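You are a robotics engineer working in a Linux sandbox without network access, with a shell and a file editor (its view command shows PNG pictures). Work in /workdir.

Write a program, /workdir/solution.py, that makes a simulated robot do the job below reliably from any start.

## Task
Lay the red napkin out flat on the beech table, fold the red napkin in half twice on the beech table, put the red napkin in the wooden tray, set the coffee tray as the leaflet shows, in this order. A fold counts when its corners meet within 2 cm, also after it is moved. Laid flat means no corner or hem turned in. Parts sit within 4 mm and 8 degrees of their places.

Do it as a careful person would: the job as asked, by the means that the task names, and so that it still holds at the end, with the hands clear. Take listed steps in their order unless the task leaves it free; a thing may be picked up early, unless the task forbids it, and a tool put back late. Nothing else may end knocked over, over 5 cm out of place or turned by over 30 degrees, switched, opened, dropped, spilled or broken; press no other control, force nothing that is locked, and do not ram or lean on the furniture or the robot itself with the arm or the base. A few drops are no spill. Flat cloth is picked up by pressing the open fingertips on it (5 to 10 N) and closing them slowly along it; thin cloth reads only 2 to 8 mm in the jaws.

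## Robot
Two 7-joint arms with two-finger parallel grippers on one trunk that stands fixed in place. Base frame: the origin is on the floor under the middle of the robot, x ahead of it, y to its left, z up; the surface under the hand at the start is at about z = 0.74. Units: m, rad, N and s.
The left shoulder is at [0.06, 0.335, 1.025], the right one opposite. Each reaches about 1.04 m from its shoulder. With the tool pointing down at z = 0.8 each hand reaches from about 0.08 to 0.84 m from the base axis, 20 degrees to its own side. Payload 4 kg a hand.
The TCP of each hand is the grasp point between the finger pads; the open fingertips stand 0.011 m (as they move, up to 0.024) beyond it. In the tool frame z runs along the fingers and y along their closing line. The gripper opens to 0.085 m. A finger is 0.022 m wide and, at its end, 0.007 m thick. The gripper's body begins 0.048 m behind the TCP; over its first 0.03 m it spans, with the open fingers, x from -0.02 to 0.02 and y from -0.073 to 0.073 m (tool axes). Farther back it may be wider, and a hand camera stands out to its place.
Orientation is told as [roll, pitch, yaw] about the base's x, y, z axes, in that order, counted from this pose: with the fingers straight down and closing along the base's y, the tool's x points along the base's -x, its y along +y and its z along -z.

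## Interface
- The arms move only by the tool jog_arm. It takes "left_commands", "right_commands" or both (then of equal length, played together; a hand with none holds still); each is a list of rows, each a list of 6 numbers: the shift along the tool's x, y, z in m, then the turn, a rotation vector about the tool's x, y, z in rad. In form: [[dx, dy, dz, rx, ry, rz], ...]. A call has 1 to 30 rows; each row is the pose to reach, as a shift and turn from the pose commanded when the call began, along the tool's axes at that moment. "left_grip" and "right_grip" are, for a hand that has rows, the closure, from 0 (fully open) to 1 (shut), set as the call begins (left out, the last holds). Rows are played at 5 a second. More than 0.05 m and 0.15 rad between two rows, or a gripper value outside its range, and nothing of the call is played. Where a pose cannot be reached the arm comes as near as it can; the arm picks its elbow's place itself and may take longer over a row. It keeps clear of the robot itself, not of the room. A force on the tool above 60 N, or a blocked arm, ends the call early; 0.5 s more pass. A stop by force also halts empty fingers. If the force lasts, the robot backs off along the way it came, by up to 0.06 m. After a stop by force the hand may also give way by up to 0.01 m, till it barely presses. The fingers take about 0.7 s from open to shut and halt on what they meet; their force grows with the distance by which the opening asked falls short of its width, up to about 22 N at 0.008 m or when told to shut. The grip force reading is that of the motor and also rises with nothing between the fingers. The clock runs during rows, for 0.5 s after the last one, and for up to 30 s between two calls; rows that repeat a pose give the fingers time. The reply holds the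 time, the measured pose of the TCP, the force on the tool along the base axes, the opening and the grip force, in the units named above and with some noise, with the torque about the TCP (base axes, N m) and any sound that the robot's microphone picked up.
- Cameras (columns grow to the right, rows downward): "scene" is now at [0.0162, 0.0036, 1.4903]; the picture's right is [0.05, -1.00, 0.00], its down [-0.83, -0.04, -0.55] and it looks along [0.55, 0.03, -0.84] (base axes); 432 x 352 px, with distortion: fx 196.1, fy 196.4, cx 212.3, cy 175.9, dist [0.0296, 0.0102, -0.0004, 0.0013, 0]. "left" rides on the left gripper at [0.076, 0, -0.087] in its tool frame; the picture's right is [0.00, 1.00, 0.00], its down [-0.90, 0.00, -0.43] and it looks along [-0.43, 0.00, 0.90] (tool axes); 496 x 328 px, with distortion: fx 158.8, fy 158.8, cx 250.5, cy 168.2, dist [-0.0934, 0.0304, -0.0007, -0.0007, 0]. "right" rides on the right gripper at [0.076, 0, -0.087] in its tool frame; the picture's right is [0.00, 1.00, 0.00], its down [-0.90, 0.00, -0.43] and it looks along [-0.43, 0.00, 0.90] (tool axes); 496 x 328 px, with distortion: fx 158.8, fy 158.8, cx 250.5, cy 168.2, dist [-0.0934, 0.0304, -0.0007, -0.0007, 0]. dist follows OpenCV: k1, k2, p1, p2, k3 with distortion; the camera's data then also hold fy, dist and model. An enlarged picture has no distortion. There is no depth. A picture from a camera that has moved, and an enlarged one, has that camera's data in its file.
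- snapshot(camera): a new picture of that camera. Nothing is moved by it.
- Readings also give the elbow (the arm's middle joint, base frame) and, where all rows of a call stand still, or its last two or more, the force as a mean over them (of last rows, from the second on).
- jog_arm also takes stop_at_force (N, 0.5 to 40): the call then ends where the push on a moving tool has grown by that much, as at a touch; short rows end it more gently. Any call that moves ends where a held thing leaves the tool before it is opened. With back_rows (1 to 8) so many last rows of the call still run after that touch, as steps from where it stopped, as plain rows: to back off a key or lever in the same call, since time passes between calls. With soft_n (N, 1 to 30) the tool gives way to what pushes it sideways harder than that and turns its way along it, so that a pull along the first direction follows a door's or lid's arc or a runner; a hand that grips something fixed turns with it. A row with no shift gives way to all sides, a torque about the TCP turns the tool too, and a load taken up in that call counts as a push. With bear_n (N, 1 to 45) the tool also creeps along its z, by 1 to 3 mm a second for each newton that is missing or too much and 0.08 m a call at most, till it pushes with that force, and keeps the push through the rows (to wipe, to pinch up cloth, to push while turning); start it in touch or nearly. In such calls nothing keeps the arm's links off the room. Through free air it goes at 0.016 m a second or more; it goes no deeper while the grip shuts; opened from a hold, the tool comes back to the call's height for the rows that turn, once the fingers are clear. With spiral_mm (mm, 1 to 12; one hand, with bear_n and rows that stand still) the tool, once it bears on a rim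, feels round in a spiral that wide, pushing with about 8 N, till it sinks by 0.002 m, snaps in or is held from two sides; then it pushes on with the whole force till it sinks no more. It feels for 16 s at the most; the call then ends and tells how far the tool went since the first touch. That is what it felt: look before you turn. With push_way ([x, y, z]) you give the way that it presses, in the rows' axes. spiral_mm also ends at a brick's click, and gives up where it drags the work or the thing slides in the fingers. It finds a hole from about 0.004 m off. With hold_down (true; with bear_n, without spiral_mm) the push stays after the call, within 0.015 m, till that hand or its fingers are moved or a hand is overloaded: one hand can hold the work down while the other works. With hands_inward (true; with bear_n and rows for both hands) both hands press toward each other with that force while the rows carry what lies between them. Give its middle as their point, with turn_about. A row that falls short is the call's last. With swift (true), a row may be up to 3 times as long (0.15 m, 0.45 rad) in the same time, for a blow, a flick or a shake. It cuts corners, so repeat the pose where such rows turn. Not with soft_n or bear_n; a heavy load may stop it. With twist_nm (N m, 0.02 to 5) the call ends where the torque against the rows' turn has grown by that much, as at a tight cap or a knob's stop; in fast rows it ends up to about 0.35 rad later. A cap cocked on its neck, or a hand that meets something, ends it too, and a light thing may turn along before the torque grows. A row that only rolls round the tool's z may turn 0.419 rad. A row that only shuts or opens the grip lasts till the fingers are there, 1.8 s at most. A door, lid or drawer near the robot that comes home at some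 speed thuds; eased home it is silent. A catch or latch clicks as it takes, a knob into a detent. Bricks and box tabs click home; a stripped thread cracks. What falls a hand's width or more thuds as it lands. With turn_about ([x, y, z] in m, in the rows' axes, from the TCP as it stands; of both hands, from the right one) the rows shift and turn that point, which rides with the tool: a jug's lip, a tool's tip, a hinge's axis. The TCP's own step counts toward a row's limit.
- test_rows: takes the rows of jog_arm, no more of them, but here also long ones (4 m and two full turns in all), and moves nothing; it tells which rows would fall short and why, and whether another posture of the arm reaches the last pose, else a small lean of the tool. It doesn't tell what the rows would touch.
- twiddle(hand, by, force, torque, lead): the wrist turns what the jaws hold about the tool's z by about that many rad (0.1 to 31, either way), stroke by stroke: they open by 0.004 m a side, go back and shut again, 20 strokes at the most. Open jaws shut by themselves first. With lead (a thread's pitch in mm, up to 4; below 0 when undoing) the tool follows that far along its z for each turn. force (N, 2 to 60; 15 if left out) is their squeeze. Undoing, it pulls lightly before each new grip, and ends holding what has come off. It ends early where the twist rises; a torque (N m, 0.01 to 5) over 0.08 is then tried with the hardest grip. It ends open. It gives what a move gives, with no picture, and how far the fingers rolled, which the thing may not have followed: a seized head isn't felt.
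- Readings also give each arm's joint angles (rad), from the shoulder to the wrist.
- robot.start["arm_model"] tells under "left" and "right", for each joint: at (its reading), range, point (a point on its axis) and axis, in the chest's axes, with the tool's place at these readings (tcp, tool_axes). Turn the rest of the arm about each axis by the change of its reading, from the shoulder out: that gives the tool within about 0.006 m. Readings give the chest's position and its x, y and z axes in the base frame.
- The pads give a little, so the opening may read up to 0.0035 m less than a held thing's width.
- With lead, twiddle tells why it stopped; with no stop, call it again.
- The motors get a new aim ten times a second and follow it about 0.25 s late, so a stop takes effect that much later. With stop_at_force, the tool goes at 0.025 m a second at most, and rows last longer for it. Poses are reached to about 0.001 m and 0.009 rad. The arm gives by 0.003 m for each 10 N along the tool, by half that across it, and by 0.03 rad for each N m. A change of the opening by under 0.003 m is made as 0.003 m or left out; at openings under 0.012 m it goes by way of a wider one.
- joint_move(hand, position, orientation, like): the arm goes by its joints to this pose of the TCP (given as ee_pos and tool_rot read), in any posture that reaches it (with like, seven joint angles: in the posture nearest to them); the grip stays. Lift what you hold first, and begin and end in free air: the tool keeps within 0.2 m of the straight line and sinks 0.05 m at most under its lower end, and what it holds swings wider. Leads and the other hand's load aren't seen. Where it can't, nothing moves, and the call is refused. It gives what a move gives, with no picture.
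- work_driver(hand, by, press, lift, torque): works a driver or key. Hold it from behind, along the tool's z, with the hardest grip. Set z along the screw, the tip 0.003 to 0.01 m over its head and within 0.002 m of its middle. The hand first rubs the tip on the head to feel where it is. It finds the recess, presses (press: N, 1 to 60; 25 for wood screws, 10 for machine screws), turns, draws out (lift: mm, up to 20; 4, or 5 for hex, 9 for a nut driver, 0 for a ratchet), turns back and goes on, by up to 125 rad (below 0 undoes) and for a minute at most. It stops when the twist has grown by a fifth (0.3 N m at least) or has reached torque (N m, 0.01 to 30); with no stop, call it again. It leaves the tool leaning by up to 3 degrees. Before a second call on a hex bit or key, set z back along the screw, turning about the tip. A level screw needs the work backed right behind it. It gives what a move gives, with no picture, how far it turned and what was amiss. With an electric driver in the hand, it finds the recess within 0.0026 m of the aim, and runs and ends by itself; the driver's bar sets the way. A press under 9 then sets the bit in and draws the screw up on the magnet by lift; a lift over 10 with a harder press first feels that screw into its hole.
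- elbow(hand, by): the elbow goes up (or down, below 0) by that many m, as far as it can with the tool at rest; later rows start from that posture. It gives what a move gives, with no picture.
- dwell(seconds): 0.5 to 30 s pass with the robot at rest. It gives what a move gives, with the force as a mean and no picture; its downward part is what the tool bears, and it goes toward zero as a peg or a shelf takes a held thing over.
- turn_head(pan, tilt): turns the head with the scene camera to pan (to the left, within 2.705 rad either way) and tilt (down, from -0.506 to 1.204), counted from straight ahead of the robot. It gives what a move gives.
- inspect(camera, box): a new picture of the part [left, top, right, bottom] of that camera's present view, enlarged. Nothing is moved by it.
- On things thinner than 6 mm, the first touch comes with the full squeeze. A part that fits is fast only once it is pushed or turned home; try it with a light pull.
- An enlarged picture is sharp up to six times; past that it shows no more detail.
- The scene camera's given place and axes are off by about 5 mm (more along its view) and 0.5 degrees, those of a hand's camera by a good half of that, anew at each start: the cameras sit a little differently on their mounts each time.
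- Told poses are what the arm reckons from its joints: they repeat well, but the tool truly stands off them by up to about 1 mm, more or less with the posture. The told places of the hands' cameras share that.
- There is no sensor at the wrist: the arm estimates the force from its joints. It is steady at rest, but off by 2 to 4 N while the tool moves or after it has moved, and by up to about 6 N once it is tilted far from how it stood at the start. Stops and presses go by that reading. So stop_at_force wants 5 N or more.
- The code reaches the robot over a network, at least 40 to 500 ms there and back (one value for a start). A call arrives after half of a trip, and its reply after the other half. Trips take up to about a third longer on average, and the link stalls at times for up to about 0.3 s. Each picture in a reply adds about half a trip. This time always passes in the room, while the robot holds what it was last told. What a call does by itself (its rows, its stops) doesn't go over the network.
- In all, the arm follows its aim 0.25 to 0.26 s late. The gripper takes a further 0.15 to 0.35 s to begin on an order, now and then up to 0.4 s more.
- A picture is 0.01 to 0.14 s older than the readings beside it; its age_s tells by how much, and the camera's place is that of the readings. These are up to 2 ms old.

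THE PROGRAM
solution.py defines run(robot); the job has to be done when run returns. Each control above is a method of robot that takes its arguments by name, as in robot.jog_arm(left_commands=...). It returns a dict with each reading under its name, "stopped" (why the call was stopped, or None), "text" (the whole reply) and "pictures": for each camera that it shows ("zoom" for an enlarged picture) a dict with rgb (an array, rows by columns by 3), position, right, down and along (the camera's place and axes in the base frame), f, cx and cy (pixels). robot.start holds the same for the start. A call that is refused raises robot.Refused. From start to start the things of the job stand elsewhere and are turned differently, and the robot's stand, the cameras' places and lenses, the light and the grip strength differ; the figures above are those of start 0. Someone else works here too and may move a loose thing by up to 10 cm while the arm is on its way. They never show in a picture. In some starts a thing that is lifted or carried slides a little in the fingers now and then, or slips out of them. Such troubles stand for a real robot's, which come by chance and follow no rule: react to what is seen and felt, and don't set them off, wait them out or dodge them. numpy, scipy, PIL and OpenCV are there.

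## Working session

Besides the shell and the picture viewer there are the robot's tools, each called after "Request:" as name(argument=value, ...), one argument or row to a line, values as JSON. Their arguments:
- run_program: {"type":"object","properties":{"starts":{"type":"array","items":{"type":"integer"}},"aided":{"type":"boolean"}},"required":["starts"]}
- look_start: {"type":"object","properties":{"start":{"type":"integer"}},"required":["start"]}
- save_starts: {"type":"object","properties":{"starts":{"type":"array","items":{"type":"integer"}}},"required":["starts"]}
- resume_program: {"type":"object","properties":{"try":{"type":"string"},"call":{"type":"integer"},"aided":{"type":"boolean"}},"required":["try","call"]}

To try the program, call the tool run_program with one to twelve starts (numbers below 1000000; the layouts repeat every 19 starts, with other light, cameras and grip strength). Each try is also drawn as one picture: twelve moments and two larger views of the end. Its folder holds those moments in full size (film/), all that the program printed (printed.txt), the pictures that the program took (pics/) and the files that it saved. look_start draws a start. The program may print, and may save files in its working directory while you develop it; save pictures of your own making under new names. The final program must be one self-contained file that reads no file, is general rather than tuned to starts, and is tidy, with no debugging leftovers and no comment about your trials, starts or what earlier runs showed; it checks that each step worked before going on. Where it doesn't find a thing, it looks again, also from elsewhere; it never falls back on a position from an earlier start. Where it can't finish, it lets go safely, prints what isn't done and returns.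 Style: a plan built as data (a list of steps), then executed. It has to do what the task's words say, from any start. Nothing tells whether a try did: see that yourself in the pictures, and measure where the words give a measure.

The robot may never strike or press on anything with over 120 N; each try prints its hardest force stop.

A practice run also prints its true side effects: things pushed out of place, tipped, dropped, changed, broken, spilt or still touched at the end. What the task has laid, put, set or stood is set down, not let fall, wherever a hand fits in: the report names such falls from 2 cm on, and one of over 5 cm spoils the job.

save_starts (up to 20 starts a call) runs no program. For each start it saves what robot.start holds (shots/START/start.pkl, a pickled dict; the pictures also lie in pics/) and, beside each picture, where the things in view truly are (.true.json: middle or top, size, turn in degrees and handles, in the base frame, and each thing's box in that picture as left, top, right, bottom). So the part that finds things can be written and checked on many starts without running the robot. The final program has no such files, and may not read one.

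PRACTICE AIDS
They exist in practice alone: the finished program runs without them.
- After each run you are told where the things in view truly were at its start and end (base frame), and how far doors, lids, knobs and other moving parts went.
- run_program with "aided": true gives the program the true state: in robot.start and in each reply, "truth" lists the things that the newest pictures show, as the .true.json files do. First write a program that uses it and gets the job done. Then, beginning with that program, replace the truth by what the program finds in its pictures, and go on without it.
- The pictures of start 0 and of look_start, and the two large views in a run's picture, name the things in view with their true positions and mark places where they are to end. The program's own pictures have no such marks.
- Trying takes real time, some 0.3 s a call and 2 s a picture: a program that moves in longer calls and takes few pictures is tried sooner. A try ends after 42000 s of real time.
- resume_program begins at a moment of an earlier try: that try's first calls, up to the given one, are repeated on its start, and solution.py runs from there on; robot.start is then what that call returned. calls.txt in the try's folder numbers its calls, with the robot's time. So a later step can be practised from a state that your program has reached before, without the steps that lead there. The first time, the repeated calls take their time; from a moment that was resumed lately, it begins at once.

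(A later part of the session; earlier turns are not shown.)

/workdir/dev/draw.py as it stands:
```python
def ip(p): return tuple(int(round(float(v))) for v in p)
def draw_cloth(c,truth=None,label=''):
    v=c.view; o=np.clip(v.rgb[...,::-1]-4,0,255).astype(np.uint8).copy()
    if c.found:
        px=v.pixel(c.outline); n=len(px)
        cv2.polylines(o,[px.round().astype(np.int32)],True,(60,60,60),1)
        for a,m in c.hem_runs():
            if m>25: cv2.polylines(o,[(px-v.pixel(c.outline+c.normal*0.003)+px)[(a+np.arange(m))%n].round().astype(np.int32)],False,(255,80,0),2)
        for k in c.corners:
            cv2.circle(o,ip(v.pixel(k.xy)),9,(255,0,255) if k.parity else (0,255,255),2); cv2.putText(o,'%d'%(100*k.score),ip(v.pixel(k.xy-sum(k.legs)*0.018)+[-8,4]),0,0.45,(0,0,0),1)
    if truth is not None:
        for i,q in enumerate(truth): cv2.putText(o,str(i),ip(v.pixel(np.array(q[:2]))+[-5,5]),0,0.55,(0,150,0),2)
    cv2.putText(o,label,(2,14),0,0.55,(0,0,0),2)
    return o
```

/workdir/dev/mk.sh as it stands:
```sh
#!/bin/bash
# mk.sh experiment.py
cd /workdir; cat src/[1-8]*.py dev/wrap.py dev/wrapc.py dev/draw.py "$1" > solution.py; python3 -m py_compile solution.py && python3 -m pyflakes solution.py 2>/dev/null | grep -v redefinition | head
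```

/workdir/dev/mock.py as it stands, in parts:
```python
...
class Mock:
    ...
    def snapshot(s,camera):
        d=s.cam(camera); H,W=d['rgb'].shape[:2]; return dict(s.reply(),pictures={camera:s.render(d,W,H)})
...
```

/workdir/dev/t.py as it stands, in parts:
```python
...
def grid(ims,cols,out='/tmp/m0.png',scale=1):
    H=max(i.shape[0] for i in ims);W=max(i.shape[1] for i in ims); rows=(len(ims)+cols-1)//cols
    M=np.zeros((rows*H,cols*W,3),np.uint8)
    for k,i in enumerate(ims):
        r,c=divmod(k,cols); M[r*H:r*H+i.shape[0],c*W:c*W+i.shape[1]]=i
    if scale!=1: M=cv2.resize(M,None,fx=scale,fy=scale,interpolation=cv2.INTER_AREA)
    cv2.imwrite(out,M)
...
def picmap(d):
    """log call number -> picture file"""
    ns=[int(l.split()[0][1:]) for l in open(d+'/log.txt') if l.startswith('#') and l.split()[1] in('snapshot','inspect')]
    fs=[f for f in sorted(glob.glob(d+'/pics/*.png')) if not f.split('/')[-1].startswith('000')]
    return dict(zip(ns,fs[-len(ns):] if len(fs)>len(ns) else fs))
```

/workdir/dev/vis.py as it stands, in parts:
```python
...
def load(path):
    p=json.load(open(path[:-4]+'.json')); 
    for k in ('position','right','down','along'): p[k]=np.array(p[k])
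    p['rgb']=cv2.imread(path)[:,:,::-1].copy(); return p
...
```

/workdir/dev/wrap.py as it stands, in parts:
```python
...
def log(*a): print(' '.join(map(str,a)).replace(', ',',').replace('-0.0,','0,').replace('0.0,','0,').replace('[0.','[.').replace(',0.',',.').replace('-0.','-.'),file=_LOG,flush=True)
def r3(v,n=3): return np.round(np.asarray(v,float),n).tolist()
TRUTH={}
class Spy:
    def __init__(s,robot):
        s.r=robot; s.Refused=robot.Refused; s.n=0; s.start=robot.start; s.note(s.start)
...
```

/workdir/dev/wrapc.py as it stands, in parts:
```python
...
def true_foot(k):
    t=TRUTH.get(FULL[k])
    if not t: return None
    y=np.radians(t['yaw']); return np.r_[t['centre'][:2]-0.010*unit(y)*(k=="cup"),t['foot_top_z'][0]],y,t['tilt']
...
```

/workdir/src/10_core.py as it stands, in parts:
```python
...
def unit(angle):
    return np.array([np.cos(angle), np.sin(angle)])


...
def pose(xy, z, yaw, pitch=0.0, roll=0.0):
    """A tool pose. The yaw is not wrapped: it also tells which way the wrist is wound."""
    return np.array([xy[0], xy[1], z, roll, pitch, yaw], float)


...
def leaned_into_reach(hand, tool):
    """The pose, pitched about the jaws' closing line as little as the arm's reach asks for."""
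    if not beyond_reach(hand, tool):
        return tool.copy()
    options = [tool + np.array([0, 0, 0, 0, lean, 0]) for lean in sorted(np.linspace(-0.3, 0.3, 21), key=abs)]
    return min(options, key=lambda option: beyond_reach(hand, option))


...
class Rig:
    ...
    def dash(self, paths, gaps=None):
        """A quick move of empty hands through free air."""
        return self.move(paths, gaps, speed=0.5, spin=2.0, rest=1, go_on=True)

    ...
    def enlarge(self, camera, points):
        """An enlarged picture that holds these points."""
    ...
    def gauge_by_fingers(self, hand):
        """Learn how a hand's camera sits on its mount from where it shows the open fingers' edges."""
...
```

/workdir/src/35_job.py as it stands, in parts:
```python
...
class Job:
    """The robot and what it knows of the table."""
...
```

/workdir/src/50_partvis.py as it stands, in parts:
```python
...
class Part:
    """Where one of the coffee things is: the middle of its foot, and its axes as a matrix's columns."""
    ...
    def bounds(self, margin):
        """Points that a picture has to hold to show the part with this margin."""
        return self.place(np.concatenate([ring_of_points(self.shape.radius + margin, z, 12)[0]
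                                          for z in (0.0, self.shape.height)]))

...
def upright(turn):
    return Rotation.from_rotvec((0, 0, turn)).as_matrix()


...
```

```bash
cd /workdir; cat src/55_coffee.py; cat dev/wrapc.py dev/ec.py
```

```text
# ---------------------------------------------------------------- finding the coffee things

PART_TRAYS = ("crockery tray", "coffee tray")
SEATS = {"cup": ("saucer", 0.005), "lid": ("dish", 0.023)}   # what these stand on, and how high above its foot

# Upright cylinders that cover each part: how far along the part's x, the radius and the height.
HULLS = {"saucer": [(0, 0.046, 0.020)], "cup": [(0, 0.0285, 0.055), (0.037, 0.009, 0.050)],
         "tumbler": [(0, 0.025, 0.072)], "dish": [(0, 0.027, 0.027)],
         "lid": [(0, 0.0275, 0.018), (0, 0.018, 0.028), (0, 0.007, 0.046)],
         "bottle": [(0, 0.015, 0.060), (0, 0.008, 0.080)]}


def hand_points(gap):
    """Points on the outside of the fingers, the hand's body and its camera, in the tool's axes."""
    finger = ((0, 0), (0.008, 0), (0.008, 0.015), (0.011, 0.03), (0.022, 0.04), (0.031, 0.05), (0.033, 0.075))
    return np.array([(x, sense * (gap / 2 + out), fingertip(gap) - back)
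                     for out, back in finger for sense in (1, -1) for x in (-0.012, 0, 0.012)]
                    + [(x, y, -0.065) for x in (-0.03, 0.03, 0.065, 0.10) for y in (-0.025, 0, 0.025)]
                    + [(x, y, z) for x in (-0.045, 0.045) for y in (-0.045, 0.045) for z in (-0.12, -0.2)])


def cylinders(parts):
    """Rows of x, y, top and radius."""
    return [(*part.place((along, 0, height)), radius) for part in parts for along, radius, height in HULLS[part.name]]


def obstacles(job, name):
    return cylinders(part for part in job.parts.values() if part.name != name)


def strain(job, tool, outline, posts):
    """How ill a pose suits the right arm: not at all if it is within reach and the outline clears these cylinders."""
    reach = wrist_reach("right", tool)
    points = tool[:3] + outline @ axes_of(tool).T
    xy, z = points[:, :2], points[:, 2]
    things = job.room.things
    room = np.min([things["leaflet"].outside_by(xy) + 0.3 * (z - TABLE_Z) - 0.01]
                  + [np.maximum(np.abs(things[tray].outside_by(xy)), z - FLOOR_Z) for tray in PART_TRAYS]
                  + [np.maximum(length(xy - (x, y)) - radius, z - top) for x, y, top, radius in posts])
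    beyond = max(WRIST_NEAREST + 0.005 - reach, reach - 0.68, 0.28 - length(wrist_of(tool)[:2]), 0)
    return (beyond / 0.015) ** 2 + (max(0.015 - room, 0) / 0.012) ** 2 + 3 * (not yaw_allowed("right", tool))


def stand_over(job, xy, z):
    """Hold the right hand's camera nearly over this place, at a yaw that suits the arm."""
    rig = job.rig
    now = rig.aim["right"]

    def cost(tool):
        near_leaflet = job.room.things["leaflet"].outside_by(hand_discs(tool)[:2]).min()
        return (50 * max(wrist_reach("right", tool) - 0.66, 0) + 3 * (not yaw_allowed("right", tool))
                + 30 * max(0.03 - near_leaflet, 0) + 0.1 * abs(tool[5] - now[5]))

    tool = min((pose(xy + 0.05 * unit(yaw), z, yaw) for yaw in np.radians(np.arange(-300, 1, 30))), key=cost)
    rig.dash({"right": [shifted(now, max(0.90 - now[2], 0)), leaned_into_reach("right", tool)]}, {"right": FULL_GAP})


def floor_under(job, name, xy):
    """The height of a part's foot if it stands here."""
    base, rise = SEATS.get(name, (None, 0))
    if base in job.parts and length(job.parts[base].foot[:2] - xy) < 0.015:
        return job.parts[base].foot[2] + rise
    on_tray = min(job.room.things[tray].outside_by(xy) for tray in PART_TRAYS) < 0.005
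    return FLOOR_Z if on_tray else TABLE_Z


def look_over(job, xy):
    """Note where the parts that are not yet set stand about this place. Returns those that show."""
    stand_over(job, xy, 0.98)
    view = View(job.rig.snapshot("right"), 0.8)
    for name in job.parts_set:
        view.blank(job.parts[name].bounds(0.002))
    feet = at_height(xy + lattice(np.eye(2) * 0.003, 60), FLOOR_Z)
    found = parts_in(view, feet, set(SHAPES) - set(job.parts_set))
    for name, part in found.items():
        part.axes = upright(job.parts[name].turn if name in job.parts else job.room.things["crockery tray"].yaw)
    job.parts.update(found)
    return found


def close_view(job, part, margin=0.015):
    return View(job.rig.enlarge("right", part.bounds(margin)), 1.2)


def look_closely(job, rough):
    """The part's exact pose, from two pictures taken near where it is thought to be, or None."""
    rig, name = job.rig, rough.name
    stand_over(job, rough.foot[:2], 0.91)
    views = [close_view(job, rough, 0.025)]
    rig.dash({"right": shifted(rig.aim["right"], xy=-0.07 * unit(rig.aim["right"][5]))})
    views.append(close_view(job, rough, 0.025))
    foot = at_height(rough.foot[:2], floor_under(job, name, rough.foot[:2]))
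    part = Part(name, foot, upright(rough.turn)).fitted(views, 0.012)
    leaning = part.fitted(views, 0.001, free=5)
    if leaning.tilt > np.radians(5) and leaning.score > part.score + 0.03:
        part = leaning
    if part.score < part.shape.least:
        return None
    if part.shape.period:
        part = part.with_marks_found(views)
    job.parts[name] = part
    return part


def find_part(job, name):
    """Look for a part on the crockery tray, then where it was last, then all round."""
    crockery, tray = (job.room.things[tray].centre for tray in PART_TRAYS)
    last = [job.parts[name].foot[:2]] if name in job.parts else []
    around = [centre + (0, aside) for centre in (crockery, tray) for aside in (0.18, -0.18)]
    for xy in (crockery, *last, tray, crockery + (0.12, 0), *around):
        found = look_over(job, xy)
        part = look_closely(job, found[name]) if name in found else None
        if part:
            return part
    raise StepFailed(f"the {name} is not to be seen")


def track_coffee_tray(job):
    """Bring the copper tray's place up to date if its rim shows elsewhere. Tells whether it shows at all."""
    things = job.room.things
    tray, score = tray_in(View(job.rig.snapshot("right"), 0.8), things["coffee tray"], 0.11)
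    if score > 0.55 and length(tray.corners() - things["coffee tray"].corners()).max() > 0.012:
        things["coffee tray"] = tray
    return score > 0.55


def rings_in(picture, tray):
    """The rings that show, each as its place on the tray and its pixel."""
    found = [(local, ring_in(picture, tray.place(local), radius, 0.014)) for local, radius in RINGS.values()]
    return [(local, picture.project(at_height(xy, FLOOR_Z))) for local, xy in found if xy is not None]


def gauge_camera(job):
    """See the copper tray's rings from three sides. That tells where the tray is and how the right camera sits."""
    rig, things = job.rig, job.room.things
    for _ in range(3):
        sightings = []
        for yaw in (-np.pi / 2, -np.pi, -0.3):
            rig.dash({"right": pose(things["coffee tray"].centre + 0.04 * unit(yaw), 0.93, yaw)})
            track_coffee_tray(job)
            tray = things["coffee tray"]
            picture = rig.enlarge("right", at_height(tray.corners(), FLOOR_Z))
            if len(rings_in(picture, tray)) < 3 <= len(rings_in(picture, Box(tray.centre, tray.yaw + np.pi, tray.size))):
                tray.yaw += np.pi
            sightings += [(picture, *ring) for ring in rings_in(picture, tray)]

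        def misfit(guess):
            box = Box(guess[:2], guess[2], tray.size)
            off = [picture.corrected(guess[3:]).project(at_height(box.place(local), FLOOR_Z)) - pixel
                   for picture, local, pixel in sightings]
            return np.concatenate([np.ravel(off) / 0.4, guess[3:6] / 0.003, guess[6:] / 0.005])

        if len(sightings) >= 9:
            fit = least_squares(misfit, [*tray.centre, tray.yaw, *np.zeros(6)], x_scale=0.001)
            if fit.fun[:-6].std() < 2:
                things["coffee tray"] = Box(fit.x[:2], fit.x[2], tray.size)
                rig.camera_error["right"] = fit.x[3:]
                return
    raise StepFailed("the rings on the coffee tray are not to be seen")


# ---------------------------------------------------------------- setting the coffee tray

# For each part: its width in the jaws, the opening to come with, the radius and the height of the point to take it
# by, how far the tool leans outward there, and into how many ways to grip it a full turn is divided.
HOLDS = {"saucer": (0.003, 0.014, 0.0456, 0.0203, 0.68, 48), "cup": (0.057, 0.073, 0.0, 0.040, 0.0, 48),
         "tumbler": (0.048, 0.064, 0.0, 0.055, 0.0, 10), "dish": (0.054, 0.067, 0.0, 0.022, 0.0, 48),
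         "lid": (0.0124, 0.030, 0.0, 0.040, 0.0, 24), "bottle": (0.030, 0.042, 0.0, 0.047, 0.0, 48)}
FINGER_OVERLAP = 0.010   # how far the fingertips go past that point


class Grip:
    """A way to hold a part: the tool's pose in the part's own axes."""

    def __init__(self, name, yaw, pitch):
        self.width, self.opening, radius, height, lean, _ = HOLDS[name]
        self.yaw, self.pitch = yaw, pitch
        straight = axes_of(pose((0, 0), 0, yaw, roll=-lean))
        self.axes = straight @ Rotation.from_rotvec((0, pitch, 0)).as_matrix()
        self.position = (at_height(radius * unit(yaw + np.pi / 2), height)
                         + (FINGER_OVERLAP - fingertip(self.width)) * self.axes[:, 2])
        self.way_out = -straight[:, 2] * (SHAPES[name].height - height + FINGER_OVERLAP + 0.015)

    def tool(self, part, clear=False):
        """The tool's pose on the part, or just clear of it."""
        tool = pose_from(part.place(self.position + clear * self.way_out), part.axes @ self.axes, 0.0)
        middle = middle_yaw("right", wrist_of(tool))
        tool[5] = middle + wrap(tool[5] - middle)
        return tool

    def held(self, name, tool):
        """The part's pose while the tool holds it."""
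        axes = axes_of(tool) @ self.axes.T
        return Part(name, tool[:3] - axes @ self.position, axes)

    def holds(self, gap):
        return gap > max(self.width - 0.008, 0.001)


def place_of(job, name):
    """The pose that the leaflet gives a part."""
    tray = job.room.things["coffee tray"]
    if name in SEATS:
        base, rise = SEATS[name]
        return Part(name, job.parts[base].place((0, 0, rise)), upright(tray.yaw))
    return Part(name, at_height(tray.place(RINGS[name][0]), FLOOR_Z), upright(tray.yaw))


def choose_grip(job, part, goal):
    """The grip that suits both places best, and how much a plain round part is to be turned from its old lie."""
    _, opening, _, _, lean, ways = HOLDS[part.name]
    yaws, outline = 2 * np.pi * np.arange(ways) / ways, hand_points(opening)
    twists = wrap(yaws[None, :] - yaws[:, None])
    posts = {where: obstacles(job, part.name) + cylinders([where])[1:] * (part.name == "cup") for where in (part, goal)}
    options = []
    for pitch in [0.0] if lean else np.linspace(-0.3, 0.3, 7):
        grips = [Grip(part.name, yaw, pitch) for yaw in yaws]
        here, there = (np.array([strain(job, grip.tool(where), outline, posts[where]) for grip in grips])
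                       for where in (part, goal))
        costs = here[:, None] + there + (100 if part.shape.period else 1) * np.abs(twists) + 0.5 * abs(pitch)
        costs += 0.02 * np.abs([grip.tool(part)[5] + 1.0 for grip in grips])[:, None]
        first, last = np.unravel_index(np.argmin(costs), costs.shape)
        options.append((costs[first, last], grips[first], twists[first, last]))
    return min(options, key=lambda option: option[0])[1:]


def pick_up(job, part, grip):
    """Close the jaws on the part, if it is still there. Tells whether they hold it."""
    rig, clear = job.rig, grip.tool(part, clear=True)
    rig.dash({"right": shifted(clear, max(0.90 - clear[2], 0.0))}, {"right": grip.opening})
    rig.move({"right": clear}, speed=0.15, rest=1)
    seen = part.fitted([close_view(job, part)], 0.008)
    if seen.score < 0.6 * part.shape.least or length(seen.foot - part.foot) > 0.004:
        return False
    if rig.move({"right": grip.tool(part)}, speed=0.025, rest=1, stop_at_force=8):
        rig.stay(["right"], gap=max(grip.width - 0.012, 0.0), rows=3)
        if grip.holds(rig.gap("right")) and rig.gap("right") < grip.width + 0.006:
            return True
        rig.stay(["right"], gap=grip.opening)
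    rig.move({"right": clear}, speed=0.08)
    return False


def carry(job, part, grip, places):
    """Carry the part over these tool places, as low as is safe. Tells whether it is still held."""
    rig, start, posts = job.rig, job.rig.aim["right"], obstacles(job, part.name)
    load = Part(part.name, (0, 0, 0), np.eye(3)).bounds(0.016 if part.name == "cup" else 0.0)
    outline = np.concatenate([hand_points(grip.width), (load - grip.position) @ grip.axes])

    def route(z):
        return [shifted(tool, z - tool[2]) for tool in (start, *places)]

    def worst(z):
        return max(strain(job, tool, outline, posts)
                   for first, last in itertools.pairwise(route(z)) for tool in np.linspace(first, last, 12))

    lowest = max(tool[2] for tool in places) + 0.03
    height = min(lowest + np.arange(0, 0.1, 0.01), key=lambda z: worst(z) + z)
    rig.move({"right": route(height)[:1]}, speed=0.08)
    if grip.holds(rig.gap("right")):
        rig.move({"right": route(height)[1:2]}, speed=0.15, spin=0.6, rest=1)
    job.parts[part.name] = grip.held(part.name, rig.aim["right"])
    return grip.holds(rig.gap("right"))


def sight_place(job, name):
    """Look at the ring or the part that this part is to stand on. Tells whether it is where it was thought."""
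    rig, tray, goal = job.rig, job.room.things["coffee tray"], place_of(job, name)
    if name in SEATS:
        base = job.parts[SEATS[name][0]]
        seen = base.fitted([close_view(job, base)], 0.010)
        xy = seen.foot[:2] if seen.score > 0.6 * base.shape.least else None
    else:
        xy = ring_in(rig.enlarge("right", goal.bounds(0.015)), goal.foot[:2], RINGS[name][1], 0.014)
    if xy is None:
        return False
    shift = xy - goal.foot[:2]
    if length(shift) > 0.002:
        tray.centre += shift
        for other in job.parts_set:
            job.parts[other].foot[:2] += shift
    return True


def put_down(job, part, grip, twist):
    """Carry the part to its place, stand it there and let go."""
    rig = job.rig

    def goal():
        place = place_of(job, part.name)
        return Part(part.name, place.foot, place.axes @ upright(twist))

    for _ in range(3):
        tool = grip.tool(goal())
        if not carry(job, part, grip, [shifted(tool, xy=0.055 * unit(tool[5])), tool]):
            return
        if sight_place(job, part.name):
            break
        rig.move({"right": shifted(rig.aim["right"], 0.06)}, speed=0.12, rest=1)
        track_coffee_tray(job)
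    tool = grip.tool(goal())
    rig.move({"right": [shifted(tool, rig.aim["right"][2] - tool[2]), shifted(tool, 0.022)]}, speed=0.12, rest=1)
    if rig.move({"right": shifted(tool, 0.005)}, speed=0.025, stop_at_force=6):
        rig.move({"right": shifted(tool, -0.001)}, speed=0.008, rest=1, stop_at_force=6)
    job.parts[part.name] = grip.held(part.name, rig.aim["right"])
    rig.stay(["right"], gap=grip.opening, rows=2)
    clear = grip.tool(job.parts[part.name], clear=True)
    if not rig.move({"right": clear}, speed=0.06):
        rig.move({"right": clear}, speed=0.06)


def sits_at(part, goal, slack=1.0):
    """Whether a part stands at its place, with room to spare for the camera's error."""
    turn = wrap(part.turn - goal.turn, part.shape.period) if part.shape.period else 0.0
    return (length(part.foot - goal.foot) < 0.0025 * slack and abs(turn) < np.radians(5) * slack
            and part.tilt < np.radians(5) * slack)


def set_part(job, name):
    """Bring one part to its place on the coffee tray, and see that it stands there."""
    job.park(["left"])
    part = None
    for attempt in range(6):
        part = part or find_part(job, name)
        grip, twist = choose_grip(job, part, place_of(job, name))
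        if pick_up(job, part, grip):
            put_down(job, part, grip, twist)
        part = look_closely(job, job.parts[name])
        if part and sits_at(part, place_of(job, name), 1.0 + 0.12 * attempt):
            job.parts_set.append(name)
            return
    raise StepFailed(f"the {name} would not stand at its place")

# ---- coffee logging
FULL={'saucer':'coffee saucer','cup':'guest cup','tumbler':'small water tumbler','dish':'brass sweet dish','lid':'domed dish lid','bottle':'lemon cologne bottle'}
def true_foot(k):
    t=TRUTH.get(FULL[k])
    if not t: return None
    y=np.radians(t['yaw']); return np.r_[t['centre'][:2]-0.010*unit(y)*(k=="cup"),t['foot_top_z'][0]],y,t['tilt']
def vs_truth(p):
    t=true_foot(p.name); o='%s sc%.2f tilt%.0f'%(p.name,p.score,np.degrees(p.tilt))
    if t is None: return o+' at %s turn %.0f'%(r3(p.foot,4),np.degrees(p.turn))
    return o+' err%s turn%+.0f Ttilt%s'%(r3(1000*(p.foot-t[0]),1),np.degrees(wrap(p.turn-t[1])),t[2])
def true_tray():
    t=TRUTH.get('copper coffee tray'); return t and Box(t['centre'][:2],np.radians(t['yaw']),(0.25,0.15))
_QUIET=[0]
def _wrap(name,after):
    f=globals()[name]
    def g(*a,**k):
        o=f(*a,**k); after(o,*a); return o
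    globals()[name]=g
_fitted=Part.fitted
def fitted(self,views,reach,free=2):
    o=_fitted(self,views,reach,free)
    if reach!=0.002: log('  fit',len(views),free,vs_truth(o))
    return o
Part.fitted=fitted
_marks=Part.with_marks_found
def marks(self,views):
    o=_marks(self,views); log('  marks %.2f'%getattr(self,'mark_score',-1),vs_truth(o)); return o
Part.with_marks_found=marks
_wrap('look_over',lambda o,job,xy: log('OVER',r3(xy),[vs_truth(p) for p in o.values()]))
_wrap('look_closely',lambda o,job,r: log('CLOSE',r.name,o and vs_truth(o),o and 'goal off %s'%r3(1000*(o.foot-place_of(job,r.name).foot),1)))
_wrap('choose_grip',lambda o,job,p,g: log('GRIP',p.name,'yaw',round(np.degrees(o[0].yaw)),'pitch',r3(o[0].pitch),'twist',r3(o[1])))
_wrap('pick_up',lambda o,job,p,g: log('PICK',p.name,o,job.rig.gap('right')))
def _tray(job):
    b=job.room.things['coffee tray']; t=true_tray(); return t and (r3(1000*(b.centre-t.centre),1),round(np.degrees(b.yaw-t.yaw),1))
_wrap('gauge_camera',lambda o,job: log('GAUGE',r3(1000*job.rig.camera_error['right'],1),_tray(job)))
_wrap('track_coffee_tray',lambda o,job: log('TRACK',o,_tray(job)))
_wrap('ring_in',lambda o,P,xy,r,reach: log('  ring',r,None if o is None else r3(1000*(o-xy),1)))
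def _sight(o,job,name):
    p=job.parts[name]; log('SIGHT',name,o,_tray(job)); 
    if IN_HAND:
        v=close_view(job,p); log('  inhand expected',vs_truth(p),'score there %.2f'%p.shape.match(p.foot[None],p.axes[None],[v])[0]); p.fitted([v],0.003,5)
_wrap('sight_place',_sight)
IN_HAND=True
def verdict():
    t=true_tray()
    for k in FULL:
        f=true_foot(k)
        if f and t:
            ring=RINGS[SEATS.get(k,(k,))[0]][0]
            print(k,r3(1000*(t.local(f[0][:2])-ring),1),f[0][2],round(np.degrees(wrap(f[1]-t.yaw))),f[2],end='; ')
SPREADS=5
def run(robot):
    job=Job(Spy(robot))
    try:
        survey(job); job.park_left_hand(); gauge_camera(job)
        for name in ("saucer","cup","tumbler","dish","lid","bottle"):
            log('=====',name); set_part(job,name)
    except StepFailed as e: print(e); log(e)
    except Exception: log(_tb.format_exc()); print(_tb.format_exc()[-300:])
    stand_over(job,job.room.things['coffee tray'].centre,0.98); job.rig.snapshot('right'); verdict()
```

```bash
cd /workdir; for d in runs/015_*; do echo "== $d"; awk '/===== bottle/{p=1} p' $d/log.txt | grep -E "marks|CLOSE|GRIP|PICK|SIGHT|=====" | cut -c1-150 | head -9; done; cat runs/015_start95/printed.txt; ls runs/015_start95/pics | wc -l
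```

```text
== runs/015_start100
===== bottle
  marks 0.08 bottle sc0.83 tilt0 err[1.2,0,.0] turn+0 Ttilt0
CLOSE bottle bottle sc0.83 tilt0 err[1.2,0,.0] turn+0 Ttilt0 goal off [217.7,-36.4,.0]
GRIP bottle yaw 22 pitch 0.0 twist 0.0
PICK bottle True 0.03
SIGHT bottle True ([.5,-.5],np.float64(0.1))
  marks 0.89 bottle sc0.76 tilt0 err[1.4,-.3,.0] turn+37 Ttilt0
CLOSE bottle bottle sc0.76 tilt0 err[1.4,-.3,.0] turn+37 Ttilt0 goal off [.8,.3,.0]
GRIP bottle yaw 7 pitch 0.0 twist 0.0
== runs/015_start102
===== bottle
  marks 0.38 bottle sc0.86 tilt0 err[.8,-.5,.0] turn-85 Ttilt0
CLOSE bottle bottle sc0.86 tilt0 err[.8,-.5,.0] turn-85 Ttilt0 goal off [235.2,-47.1,.0]
GRIP bottle yaw 75 pitch 0.2 twist 0.0
PICK bottle True 0.0295
SIGHT bottle True ([1.2,-.2],np.float64(-.3))
  marks 0.00 bottle sc0.79 tilt0 err[.8,-.2,.0] turn-85 Ttilt0
CLOSE bottle bottle sc0.79 tilt0 err[.8,-.2,.0] turn-85 Ttilt0 goal off [.2,.2,.0]
== runs/015_start103
== runs/015_start104
===== bottle
  marks 0.91 bottle sc0.89 tilt0 err[1.2,.5,.0] turn+2 Ttilt0
CLOSE bottle bottle sc0.89 tilt0 err[1.2,.5,.0] turn+2 Ttilt0 goal off [228.9,-4.1,.0]
GRIP bottle yaw 38 pitch 0.2 twist 0.0
PICK bottle True 0.0297
SIGHT bottle True ([1.4,.0],np.float64(0.2))
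  marks 0.47 bottle sc0.79 tilt0 err[.6,-.3,.0] turn+2 Ttilt0
CLOSE bottle bottle sc0.79 tilt0 err[.6,-.3,.0] turn+2 Ttilt0 goal off [.3,.1,.0]
== runs/015_start105
===== bottle
  marks 0.53 bottle sc0.84 tilt0 err[0,-.3,.0] turn+175 Ttilt0
CLOSE bottle bottle sc0.84 tilt0 err[0,-.3,.0] turn+175 Ttilt0 goal off [236.4,-30.7,.0]
GRIP bottle yaw 210 pitch -.2 twist 0.0
PICK bottle True 0.03
SIGHT bottle True ([-.2,-.9],np.float64(-.5))
  marks 0.84 bottle sc0.74 tilt0 err[-.4,-.9,.0] turn+27 Ttilt0
CLOSE bottle bottle sc0.74 tilt0 err[-.4,-.9,.0] turn+27 Ttilt0 goal off [0,-1.3,.0]
GRIP bottle yaw 322 pitch -.3 twist 0.0
== runs/015_start106
===== bottle
  marks 0.77 bottle sc0.85 tilt0 err[1.0,1.2,.0] turn+1 Ttilt0
CLOSE bottle bottle sc0.85 tilt0 err[1.0,1.2,.0] turn+1 Ttilt0 goal off [235.5,-61.9,.0]
GRIP bottle yaw 292 pitch -.2 twist 0.0
PICK bottle True 0.03
SIGHT bottle True ([.2,.9],np.float64(0.1))
  marks 0.91 bottle sc0.73 tilt0 err[.7,.9,.0] turn+124 Ttilt0
CLOSE bottle bottle sc0.73 tilt0 err[.7,.9,.0] turn+124 Ttilt0 goal off [.2,-.3,.0]
GRIP bottle yaw 225 pitch -.3 twist 0.0
== runs/015_start109
===== bottle
  marks 0.90 bottle sc0.82 tilt0 err[-.8,-.5,.0] turn-1 Ttilt0
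CLOSE bottle bottle sc0.82 tilt0 err[-.8,-.5,.0] turn-1 Ttilt0 goal off [240.8,-64.1,.0]
GRIP bottle yaw 30 pitch 0.2 twist 0.0
PICK bottle True 0.0296
SIGHT bottle True ([-.4,-.1],np.float64(-.3))
  marks 0.30 bottle sc0.72 tilt0 err[-.8,-.6,.0] turn+18 Ttilt0
CLOSE bottle bottle sc0.72 tilt0 err[-.8,-.6,.0] turn+18 Ttilt0 goal off [-.3,-.3,.0]
GRIP bottle yaw 22 pitch 0.2 twist 0.0
== runs/015_start111
== runs/015_start95
===== bottle
  marks 0.71 bottle sc0.82 tilt0 err[0,1.0,.0] turn-83 Ttilt0
CLOSE bottle bottle sc0.82 tilt0 err[0,1.0,.0] turn-83 Ttilt0 goal off [234.1,-70.6,.0]
GRIP bottle yaw 68 pitch 0.2 twist 0.0
PICK bottle True 0.0297
SIGHT bottle True ([-1.1,.6],np.float64(0.1))
  marks 0.20 bottle sc0.74 tilt0 err[-.9,.4,.0] turn-83 Ttilt0
CLOSE bottle bottle sc0.74 tilt0 err[-.9,.4,.0] turn-83 Ttilt0 goal off [.2,.7,.0]
== runs/015_start97
===== bottle
  marks 0.32 bottle sc0.82 tilt0 err[.5,-.3,.0] turn-29 Ttilt0
CLOSE bottle bottle sc0.82 tilt0 err[.5,-.3,.0] turn-29 Ttilt0 goal off [235.8,4.6,.0]
GRIP bottle yaw 30 pitch 0.1 twist 0.0
PICK bottle True 0.0299
SIGHT bottle True ([-.1,-1.4],np.float64(-.7))
  marks 0.26 bottle sc0.74 tilt0 err[-.3,-.1,.0] turn-5 Ttilt0
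CLOSE bottle bottle sc0.74 tilt0 err[-.3,-.1,.0] turn-5 Ttilt0 goal off [0,-.2,.0]
GRIP bottle yaw 7 pitch 0.1 twist 0.0
== runs/015_start98
===== bottle
  marks 0.81 bottle sc0.82 tilt0 err[.3,1.5,.0] turn+7 Ttilt0
CLOSE bottle bottle sc0.82 tilt0 err[.3,1.5,.0] turn+7 Ttilt0 goal off [227.9,-29.1,.0]
GRIP bottle yaw 15 pitch 0.0 twist 0.0
PICK bottle True 0.0299
SIGHT bottle True ([0,1.7],np.float64(-.5))
  marks 0.45 bottle sc0.77 tilt0 err[.1,.8,.0] turn+1 Ttilt0
CLOSE bottle bottle sc0.77 tilt0 err[.1,.8,.0] turn+1 Ttilt0 goal off [-.3,.2,.0]
== runs/015_start99
===== bottle
  marks 0.90 bottle sc0.83 tilt0 err[1.0,1.0,.0] turn-3 Ttilt0
CLOSE bottle bottle sc0.83 tilt0 err[1.0,1.0,.0] turn-3 Ttilt0 goal off [229.1,-54.3,.0]
GRIP bottle yaw 30 pitch 0.2 twist 0.0
PICK bottle True 0.0301
SIGHT bottle True ([.6,1.0],np.float64(-.0))
  marks 0.34 bottle sc0.75 tilt0 err[.1,1.0,.0] turn+22 Ttilt0
CLOSE bottle bottle sc0.75 tilt0 err[.1,1.0,.0] turn+22 Ttilt0 goal off [.3,.7,.0]
GRIP bottle yaw 15 pitch 0.2 twist 0.0
saucer [-0.1, -1.5] 0.744 1 0; cup [-0.1, 0.2] 0.749 0 0; tumbler [0.5, 1.1] 0.744 0 0; dish [-1.0, -1.1] 0.744 -1 0; lid [-1.1, -0.1] 0.765 -2 0; bottle [-0.9, -0.1] 0.744 83 0; 130
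```

```bash
cd /workdir; python3 - <<'EOF'
import json,glob,numpy as np
for s in range(19):
    T={}
    for f in sorted(glob.glob(f'shots/{s}/pics/*.true.json')):
        j=json.load(open(f)); j=j if isinstance(j,list) else j.get('things',j)
        for t in j: T[t['name']]=t
    def g(n): 
        t=T.get(n); return t and (np.round(t['centre'][:2],2).tolist(),int(t['yaw']))
    print(s,'copper',g('copper coffee tray'),'crock',g('crockery tray'),'bottle',g('lemon cologne bottle'),'cup',g('guest cup'),'dish',g('brass sweet dish') and g('brass sweet dish')[1])
EOF
ls dev/*.png 2>/dev/null | head; ls *.png 2>/dev/null
```

```text
0 copper ([0.3, -0.27], -94) crock ([0.52, -0.3], -78) bottle ([0.49, -0.35], -78) cup ([0.58, -0.35], -78) dish -78
1 copper ([0.3, -0.27], -94) crock ([0.52, -0.3], -78) bottle ([0.49, -0.35], -78) cup ([0.58, -0.35], -78) dish -78
2 copper ([0.3, -0.44], -90) crock ([0.52, -0.4], -78) bottle ([0.49, -0.45], -78) cup ([0.58, -0.45], -78) dish -78
3 copper ([0.36, -0.36], -88) crock ([0.57, -0.36], -78) bottle ([0.54, -0.4], -78) cup ([0.67, -0.42], -9) dish -78
4 copper ([0.31, -0.38], -89) crock ([0.52, -0.4], -78) bottle ([0.49, -0.45], -78) cup ([0.59, -0.48], 94) dish -78
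5 copper ([0.32, -0.45], -90) crock ([0.52, -0.46], -78) bottle ([0.49, -0.5], -78) cup ([0.6, -0.6], 23) dish -78
6 copper ([0.31, -0.28], -86) crock ([0.52, -0.36], -78) bottle ([0.49, -0.4], -78) cup ([0.58, -0.4], -78) dish -78
7 copper ([0.3, -0.29], -92) crock ([0.52, -0.3], -78) bottle ([0.49, -0.35], -78) cup ([0.61, -0.33], -14) dish -78
8 copper ([0.29, -0.43], -90) crock ([0.52, -0.4], -78) bottle ([0.49, -0.45], -78) cup ([0.62, -0.47], 37) dish -78
9 copper ([0.31, -0.33], -87) crock ([0.52, -0.3], -78) bottle ([0.49, -0.35], -78) cup ([0.7, -0.34], -13) dish -78
10 copper ([0.3, -0.41], -90) crock ([0.52, -0.4], -78) bottle ([0.49, -0.45], -78) cup ([0.59, -0.46], 113) dish -78
11 copper ([0.3, -0.27], -89) crock ([0.52, -0.3], -78) bottle ([0.49, -0.35], -78) cup ([0.61, -0.36], 36) dish -78
12 copper ([0.31, -0.29], -91) crock ([0.52, -0.3], -78) bottle ([0.49, -0.35], -78) cup ([0.6, -0.4], -74) dish -78
13 copper ([0.36, -0.36], -89) crock ([0.57, -0.36], -78) bottle ([0.54, -0.4], -78) cup ([0.63, -0.4], -78) dish -78
14 copper ([0.3, -0.37], -84) crock ([0.53, -0.4], -75) bottle ([0.5, -0.45], -75) cup ([0.62, -0.44], -17) dish -75
15 copper ([0.31, -0.3], -90) crock ([0.52, -0.3], -78) bottle ([0.49, -0.35], -78) cup ([0.58, -0.35], -78) dish -78
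16 copper ([0.34, -0.36], -91) crock ([0.57, -0.36], -78) bottle ([0.54, -0.4], -78) cup ([0.63, -0.4], -78) dish -78
17 copper ([0.36, -0.33], -91) crock ([0.57, -0.36], -78) bottle ([0.54, -0.4], -78) cup ([0.66, -0.41], -20) dish -78
18 copper ([0.35, -0.28], -92) crock ([0.57, -0.3], -78) bottle ([0.54, -0.35], -78) cup ([0.63, -0.35], -78) dish -78
```

```bash
cd /workdir; for s in 109 104 99 98; do awk '/===== bottle/{p=1} p' runs/015_start$s/log.txt | grep -E "inspect" | head -3 | tr '\n' ' '; echo; done; ls runs/015_start109/pics | tail -40 | tr '\n' ' '; head -c 600 runs/015_start109/calls.txt; cat dev/t.py
```

```text
#138 inspect right #140 inspect right #143 inspect right 
#140 inspect right #142 inspect right #145 inspect right 
#142 inspect right #144 inspect right #147 inspect right 
#174 inspect right #176 inspect right #179 inspect right 
136_zoom.json 136_zoom.png 139_zoom.json 139_zoom.png 145_zoom.json 145_zoom.png 146_zoom.json 146_zoom.png 154_zoom.json 154_zoom.png 156_zoom.json 156_zoom.png 158_right.json 158_right.png 161_zoom.json 161_zoom.png 163_zoom.json 163_zoom.png 166_zoom.json 166_zoom.png 172_zoom.json 172_zoom.png 173_zoom.json 173_zoom.png 181_zoom.json 181_zoom.png 183_zoom.json 183_zoom.png 187_zoom.json 187_zoom.png 192_zoom.json 192_zoom.png 193_zoom.json 193_zoom.png 201_zoom.json 201_zoom.png 204_zoom.json 204_zoom.png 206_right.json 206_right.png 1 1.1 s turn_head
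2 3.0 s jog_arm
3 3.0 s snapshot
4 4.6 s jog_arm
5 4.7 s snapshot
6 6.3 s jog_arm
7 6.4 s snapshot
8 7.1 s inspect
9 9.3 s jog_arm
10 9.4 s snapshot
11 10.1 s inspect
12 12.9 s jog_arm
13 13.0 s snapshot
14 13.8 s inspect
15 15.7 s jog_arm
16 15.8 s snapshot
17 18.5 s jog_arm
18 18.6 s inspect
19 19.6 s jog_arm
20 19.6 s inspect
21 21.3 s jog_arm
22 22.8 s jog_arm
23 22.9 s inspect
24 24.7 s jog_arm
25 26.2 s jog_arm
26 28.1 s jog_arm
27 30.4 s jog_arm
28 30.4 s inspect
29 30.5 s inspect
30 32.5 s jog_arm
31 33.9 s jog_arm
32 35.4 s jog_arm
33 36.8 s jog_arm
34 37.9 s jog_armimport sys,json,glob,pickle,os,importlib.util,time
import numpy as np,cv2
def build(*parts):
    ns={}
    exec(compile(''.join(open(f).read() for f in sorted(glob.glob('/workdir/src/*.py'))),'sol','exec'),ns); return ns
globals().update(build())
def loadpic(path):
    p=json.load(open(path[:-4]+'.json')); p['rgb']=cv2.imread(path)[:,:,::-1].copy(); return Picture(p)
def grid(ims,cols,out='/tmp/m0.png',scale=1):
    H=max(i.shape[0] for i in ims);W=max(i.shape[1] for i in ims); rows=(len(ims)+cols-1)//cols
    M=np.zeros((rows*H,cols*W,3),np.uint8)
    for k,i in enumerate(ims):
        r,c=divmod(k,cols); M[r*H:r*H+i.shape[0],c*W:c*W+i.shape[1]]=i
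    if scale!=1: M=cv2.resize(M,None,fx=scale,fy=scale,interpolation=cv2.INTER_AREA)
    cv2.imwrite(out,M)
exec(open('/workdir/dev/draw.py').read())
def picmap(d):
    """log call number -> picture file"""
    ns=[int(l.split()[0][1:]) for l in open(d+'/log.txt') if l.startswith('#') and l.split()[1] in('snapshot','inspect')]
    fs=[f for f in sorted(glob.glob(d+'/pics/*.png')) if not f.split('/')[-1].startswith('000')]
    return dict(zip(ns,fs[-len(ns):] if len(fs)>len(ns) else fs))
```

```bash
cd /workdir; python3 - <<'EOF'
exec(open('dev/t.py').read())
ims=[]
for s,ns in ((109,(138,140,143)),(104,(140,142,145)),(99,(142,144,147)),(98,(174,176,179))):
    m=picmap(f'runs/015_start{s}')
    for n in ns:
        im=cv2.imread(m[n]); k=380/max(im.shape[:2]); print(im.shape,end=''); ims.append(cv2.resize(im,None,fx=k,fy=k))
grid(ims,4,'/tmp/m.png')
EOF
```

```text
(324, 496, 3)(324, 496, 3)(324, 496, 3)(324, 496, 3)(324, 496, 3)(324, 496, 3)(324, 496, 3)(324, 496, 3)(324, 496, 3)(324, 496, 3)(324, 496, 3)(324, 496, 3)
```

View /tmp/m.png

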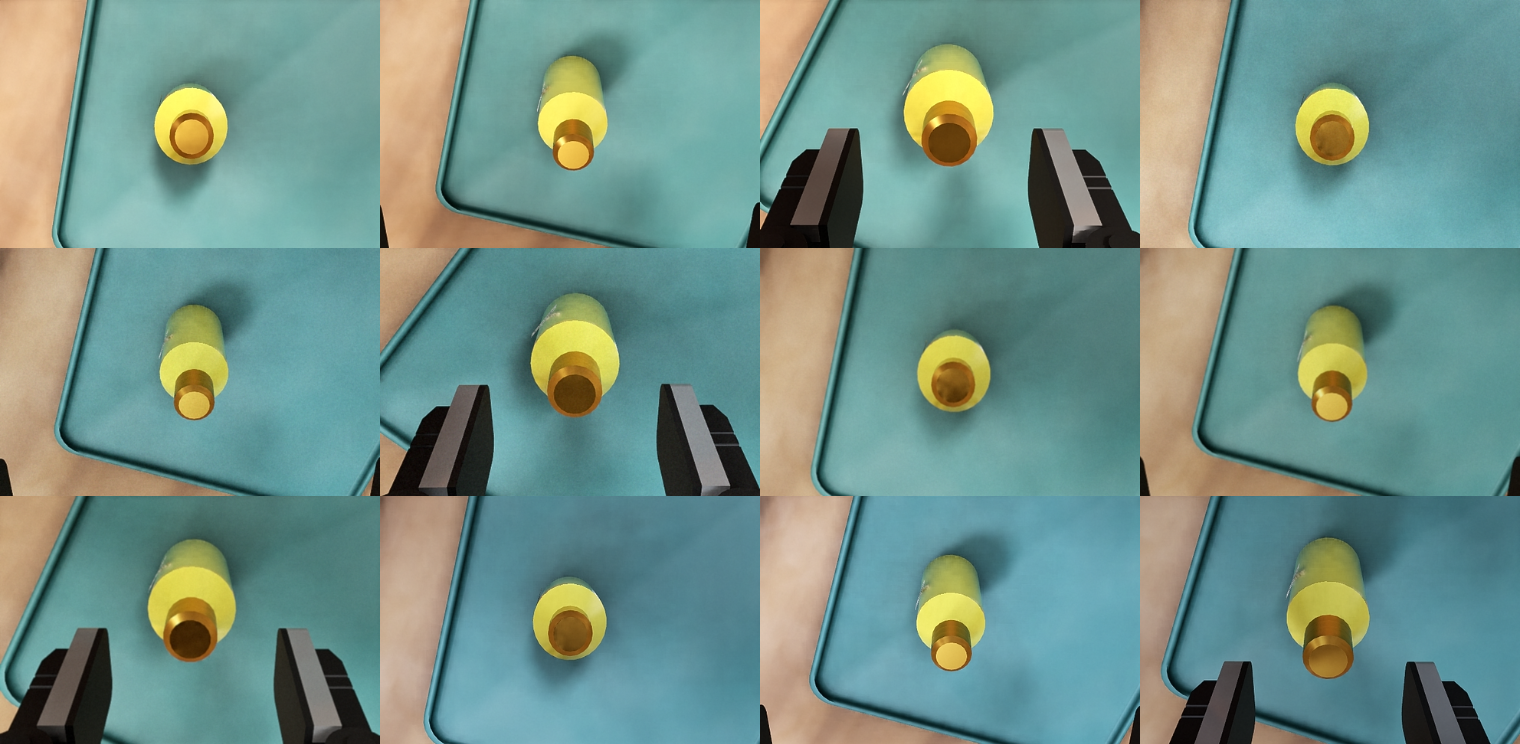

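```bash
cd /workdir; python3 - <<'EOF'
exec(open('dev/t.py').read())
import re
ims=[]
for s in (95,102,105,106,100,97):
    d=f'runs/015_start{s}'; m=picmap(d); L=open(d+'/log.txt').read().split('===== bottle')[1]
    ns=[int(x) for x in re.findall(r'#(\d+) inspect',L)]
    for n in ns[4:12]:
        im=cv2.imread(m[n]); k=200/max(im.shape[:2]); im=cv2.resize(im[20:-20,100:-100],(200,192)); cv2.putText(im,f'{s}:{n}',(2,12),0,0.4,(0,0,255)); ims.append(im)
grid(ims,8,'/tmp/m.png')
EOF
```

```text
(no output)
```

View /tmp/m.png

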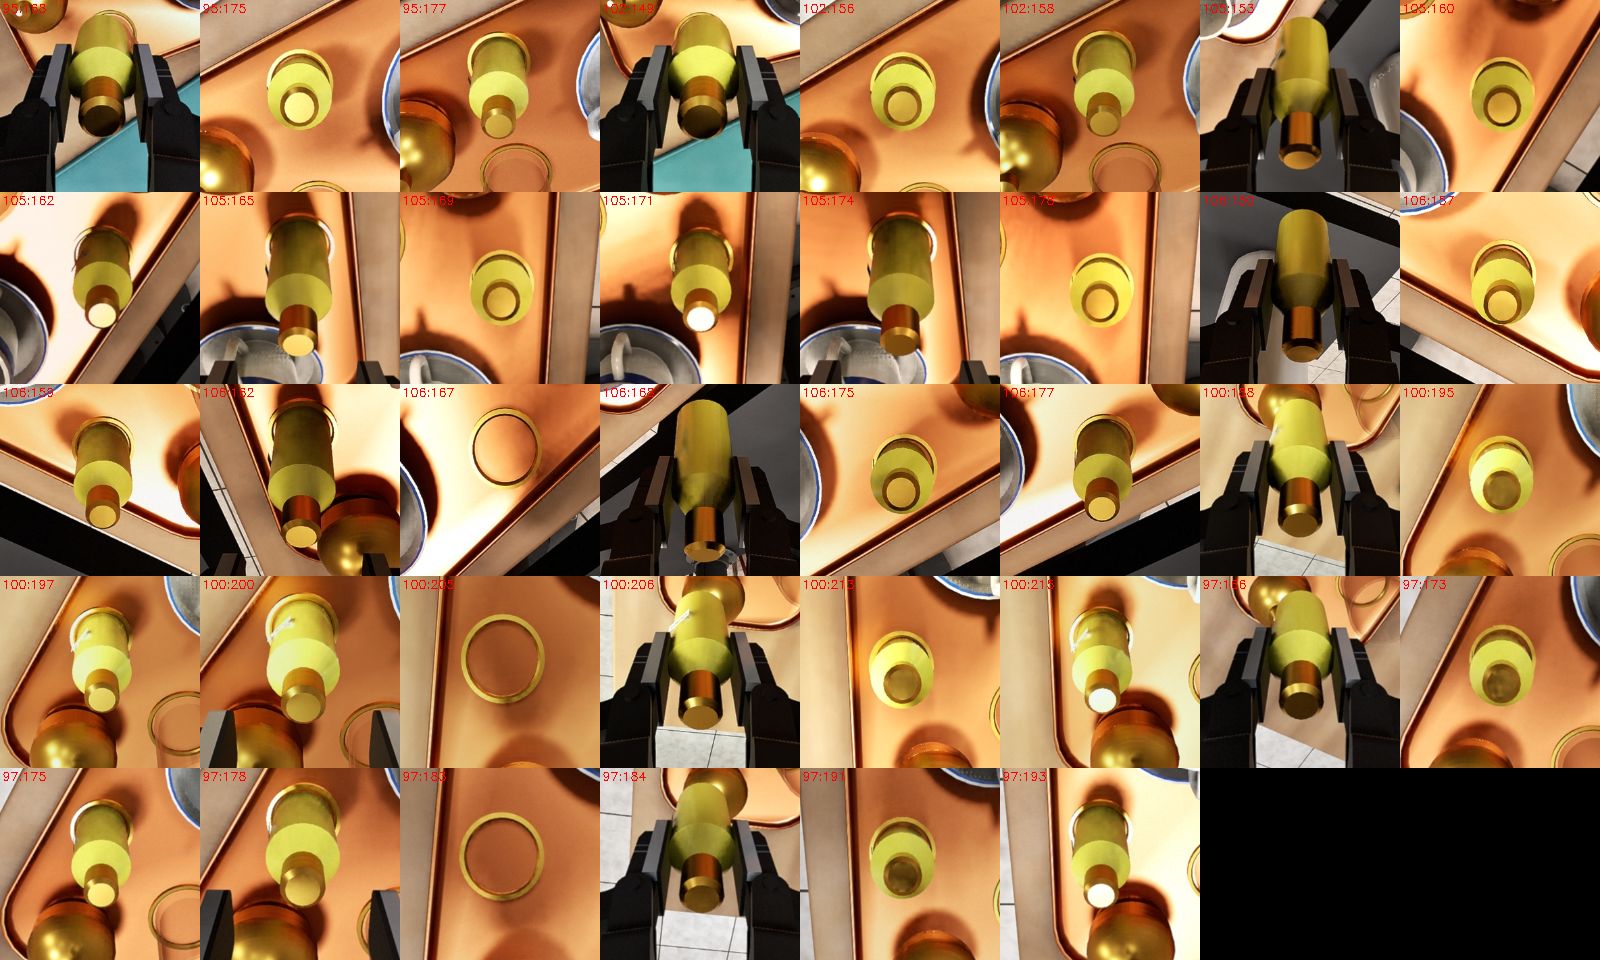

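```bash
cd /workdir; cat > /tmp/x.py <<'EOF'
def run(robot):
    job=Job(Spy(robot)); rig=job.rig
    rig.dash({"left": pose((0.42, 0.40), 1.08, np.pi / 2), "right": pose((0.42, -0.45), 1.08, -np.pi / 2)})
    rig.gauge_by_fingers('right'); rig.snapshot('right')
    f,y,_=true_foot('bottle'); part=Part('bottle',f,upright(y)); out=[]
    for aside,d,yaw in ((0,0.11,-np.pi/2),(0.7,0.11,-np.pi/2),(-0.7,0.11,-np.pi/2),(0,0.13,-0.7),(2.1,0.11,-np.pi)):
        o=unit(y-np.pi/2+aside)
        rig.dash({'right':leaned_into_reach('right',pose(f[:2]+d*o+0.076*unit(yaw),0.88,yaw))})
        P=rig.enlarge('right',part.bounds(0.012)); out.append((P.__dict__,f,y))
    _pickle.dump(out,open('label.pkl','wb'))
EOF
dev/mk.sh /tmp/x.py
```

```text
(no output)
```

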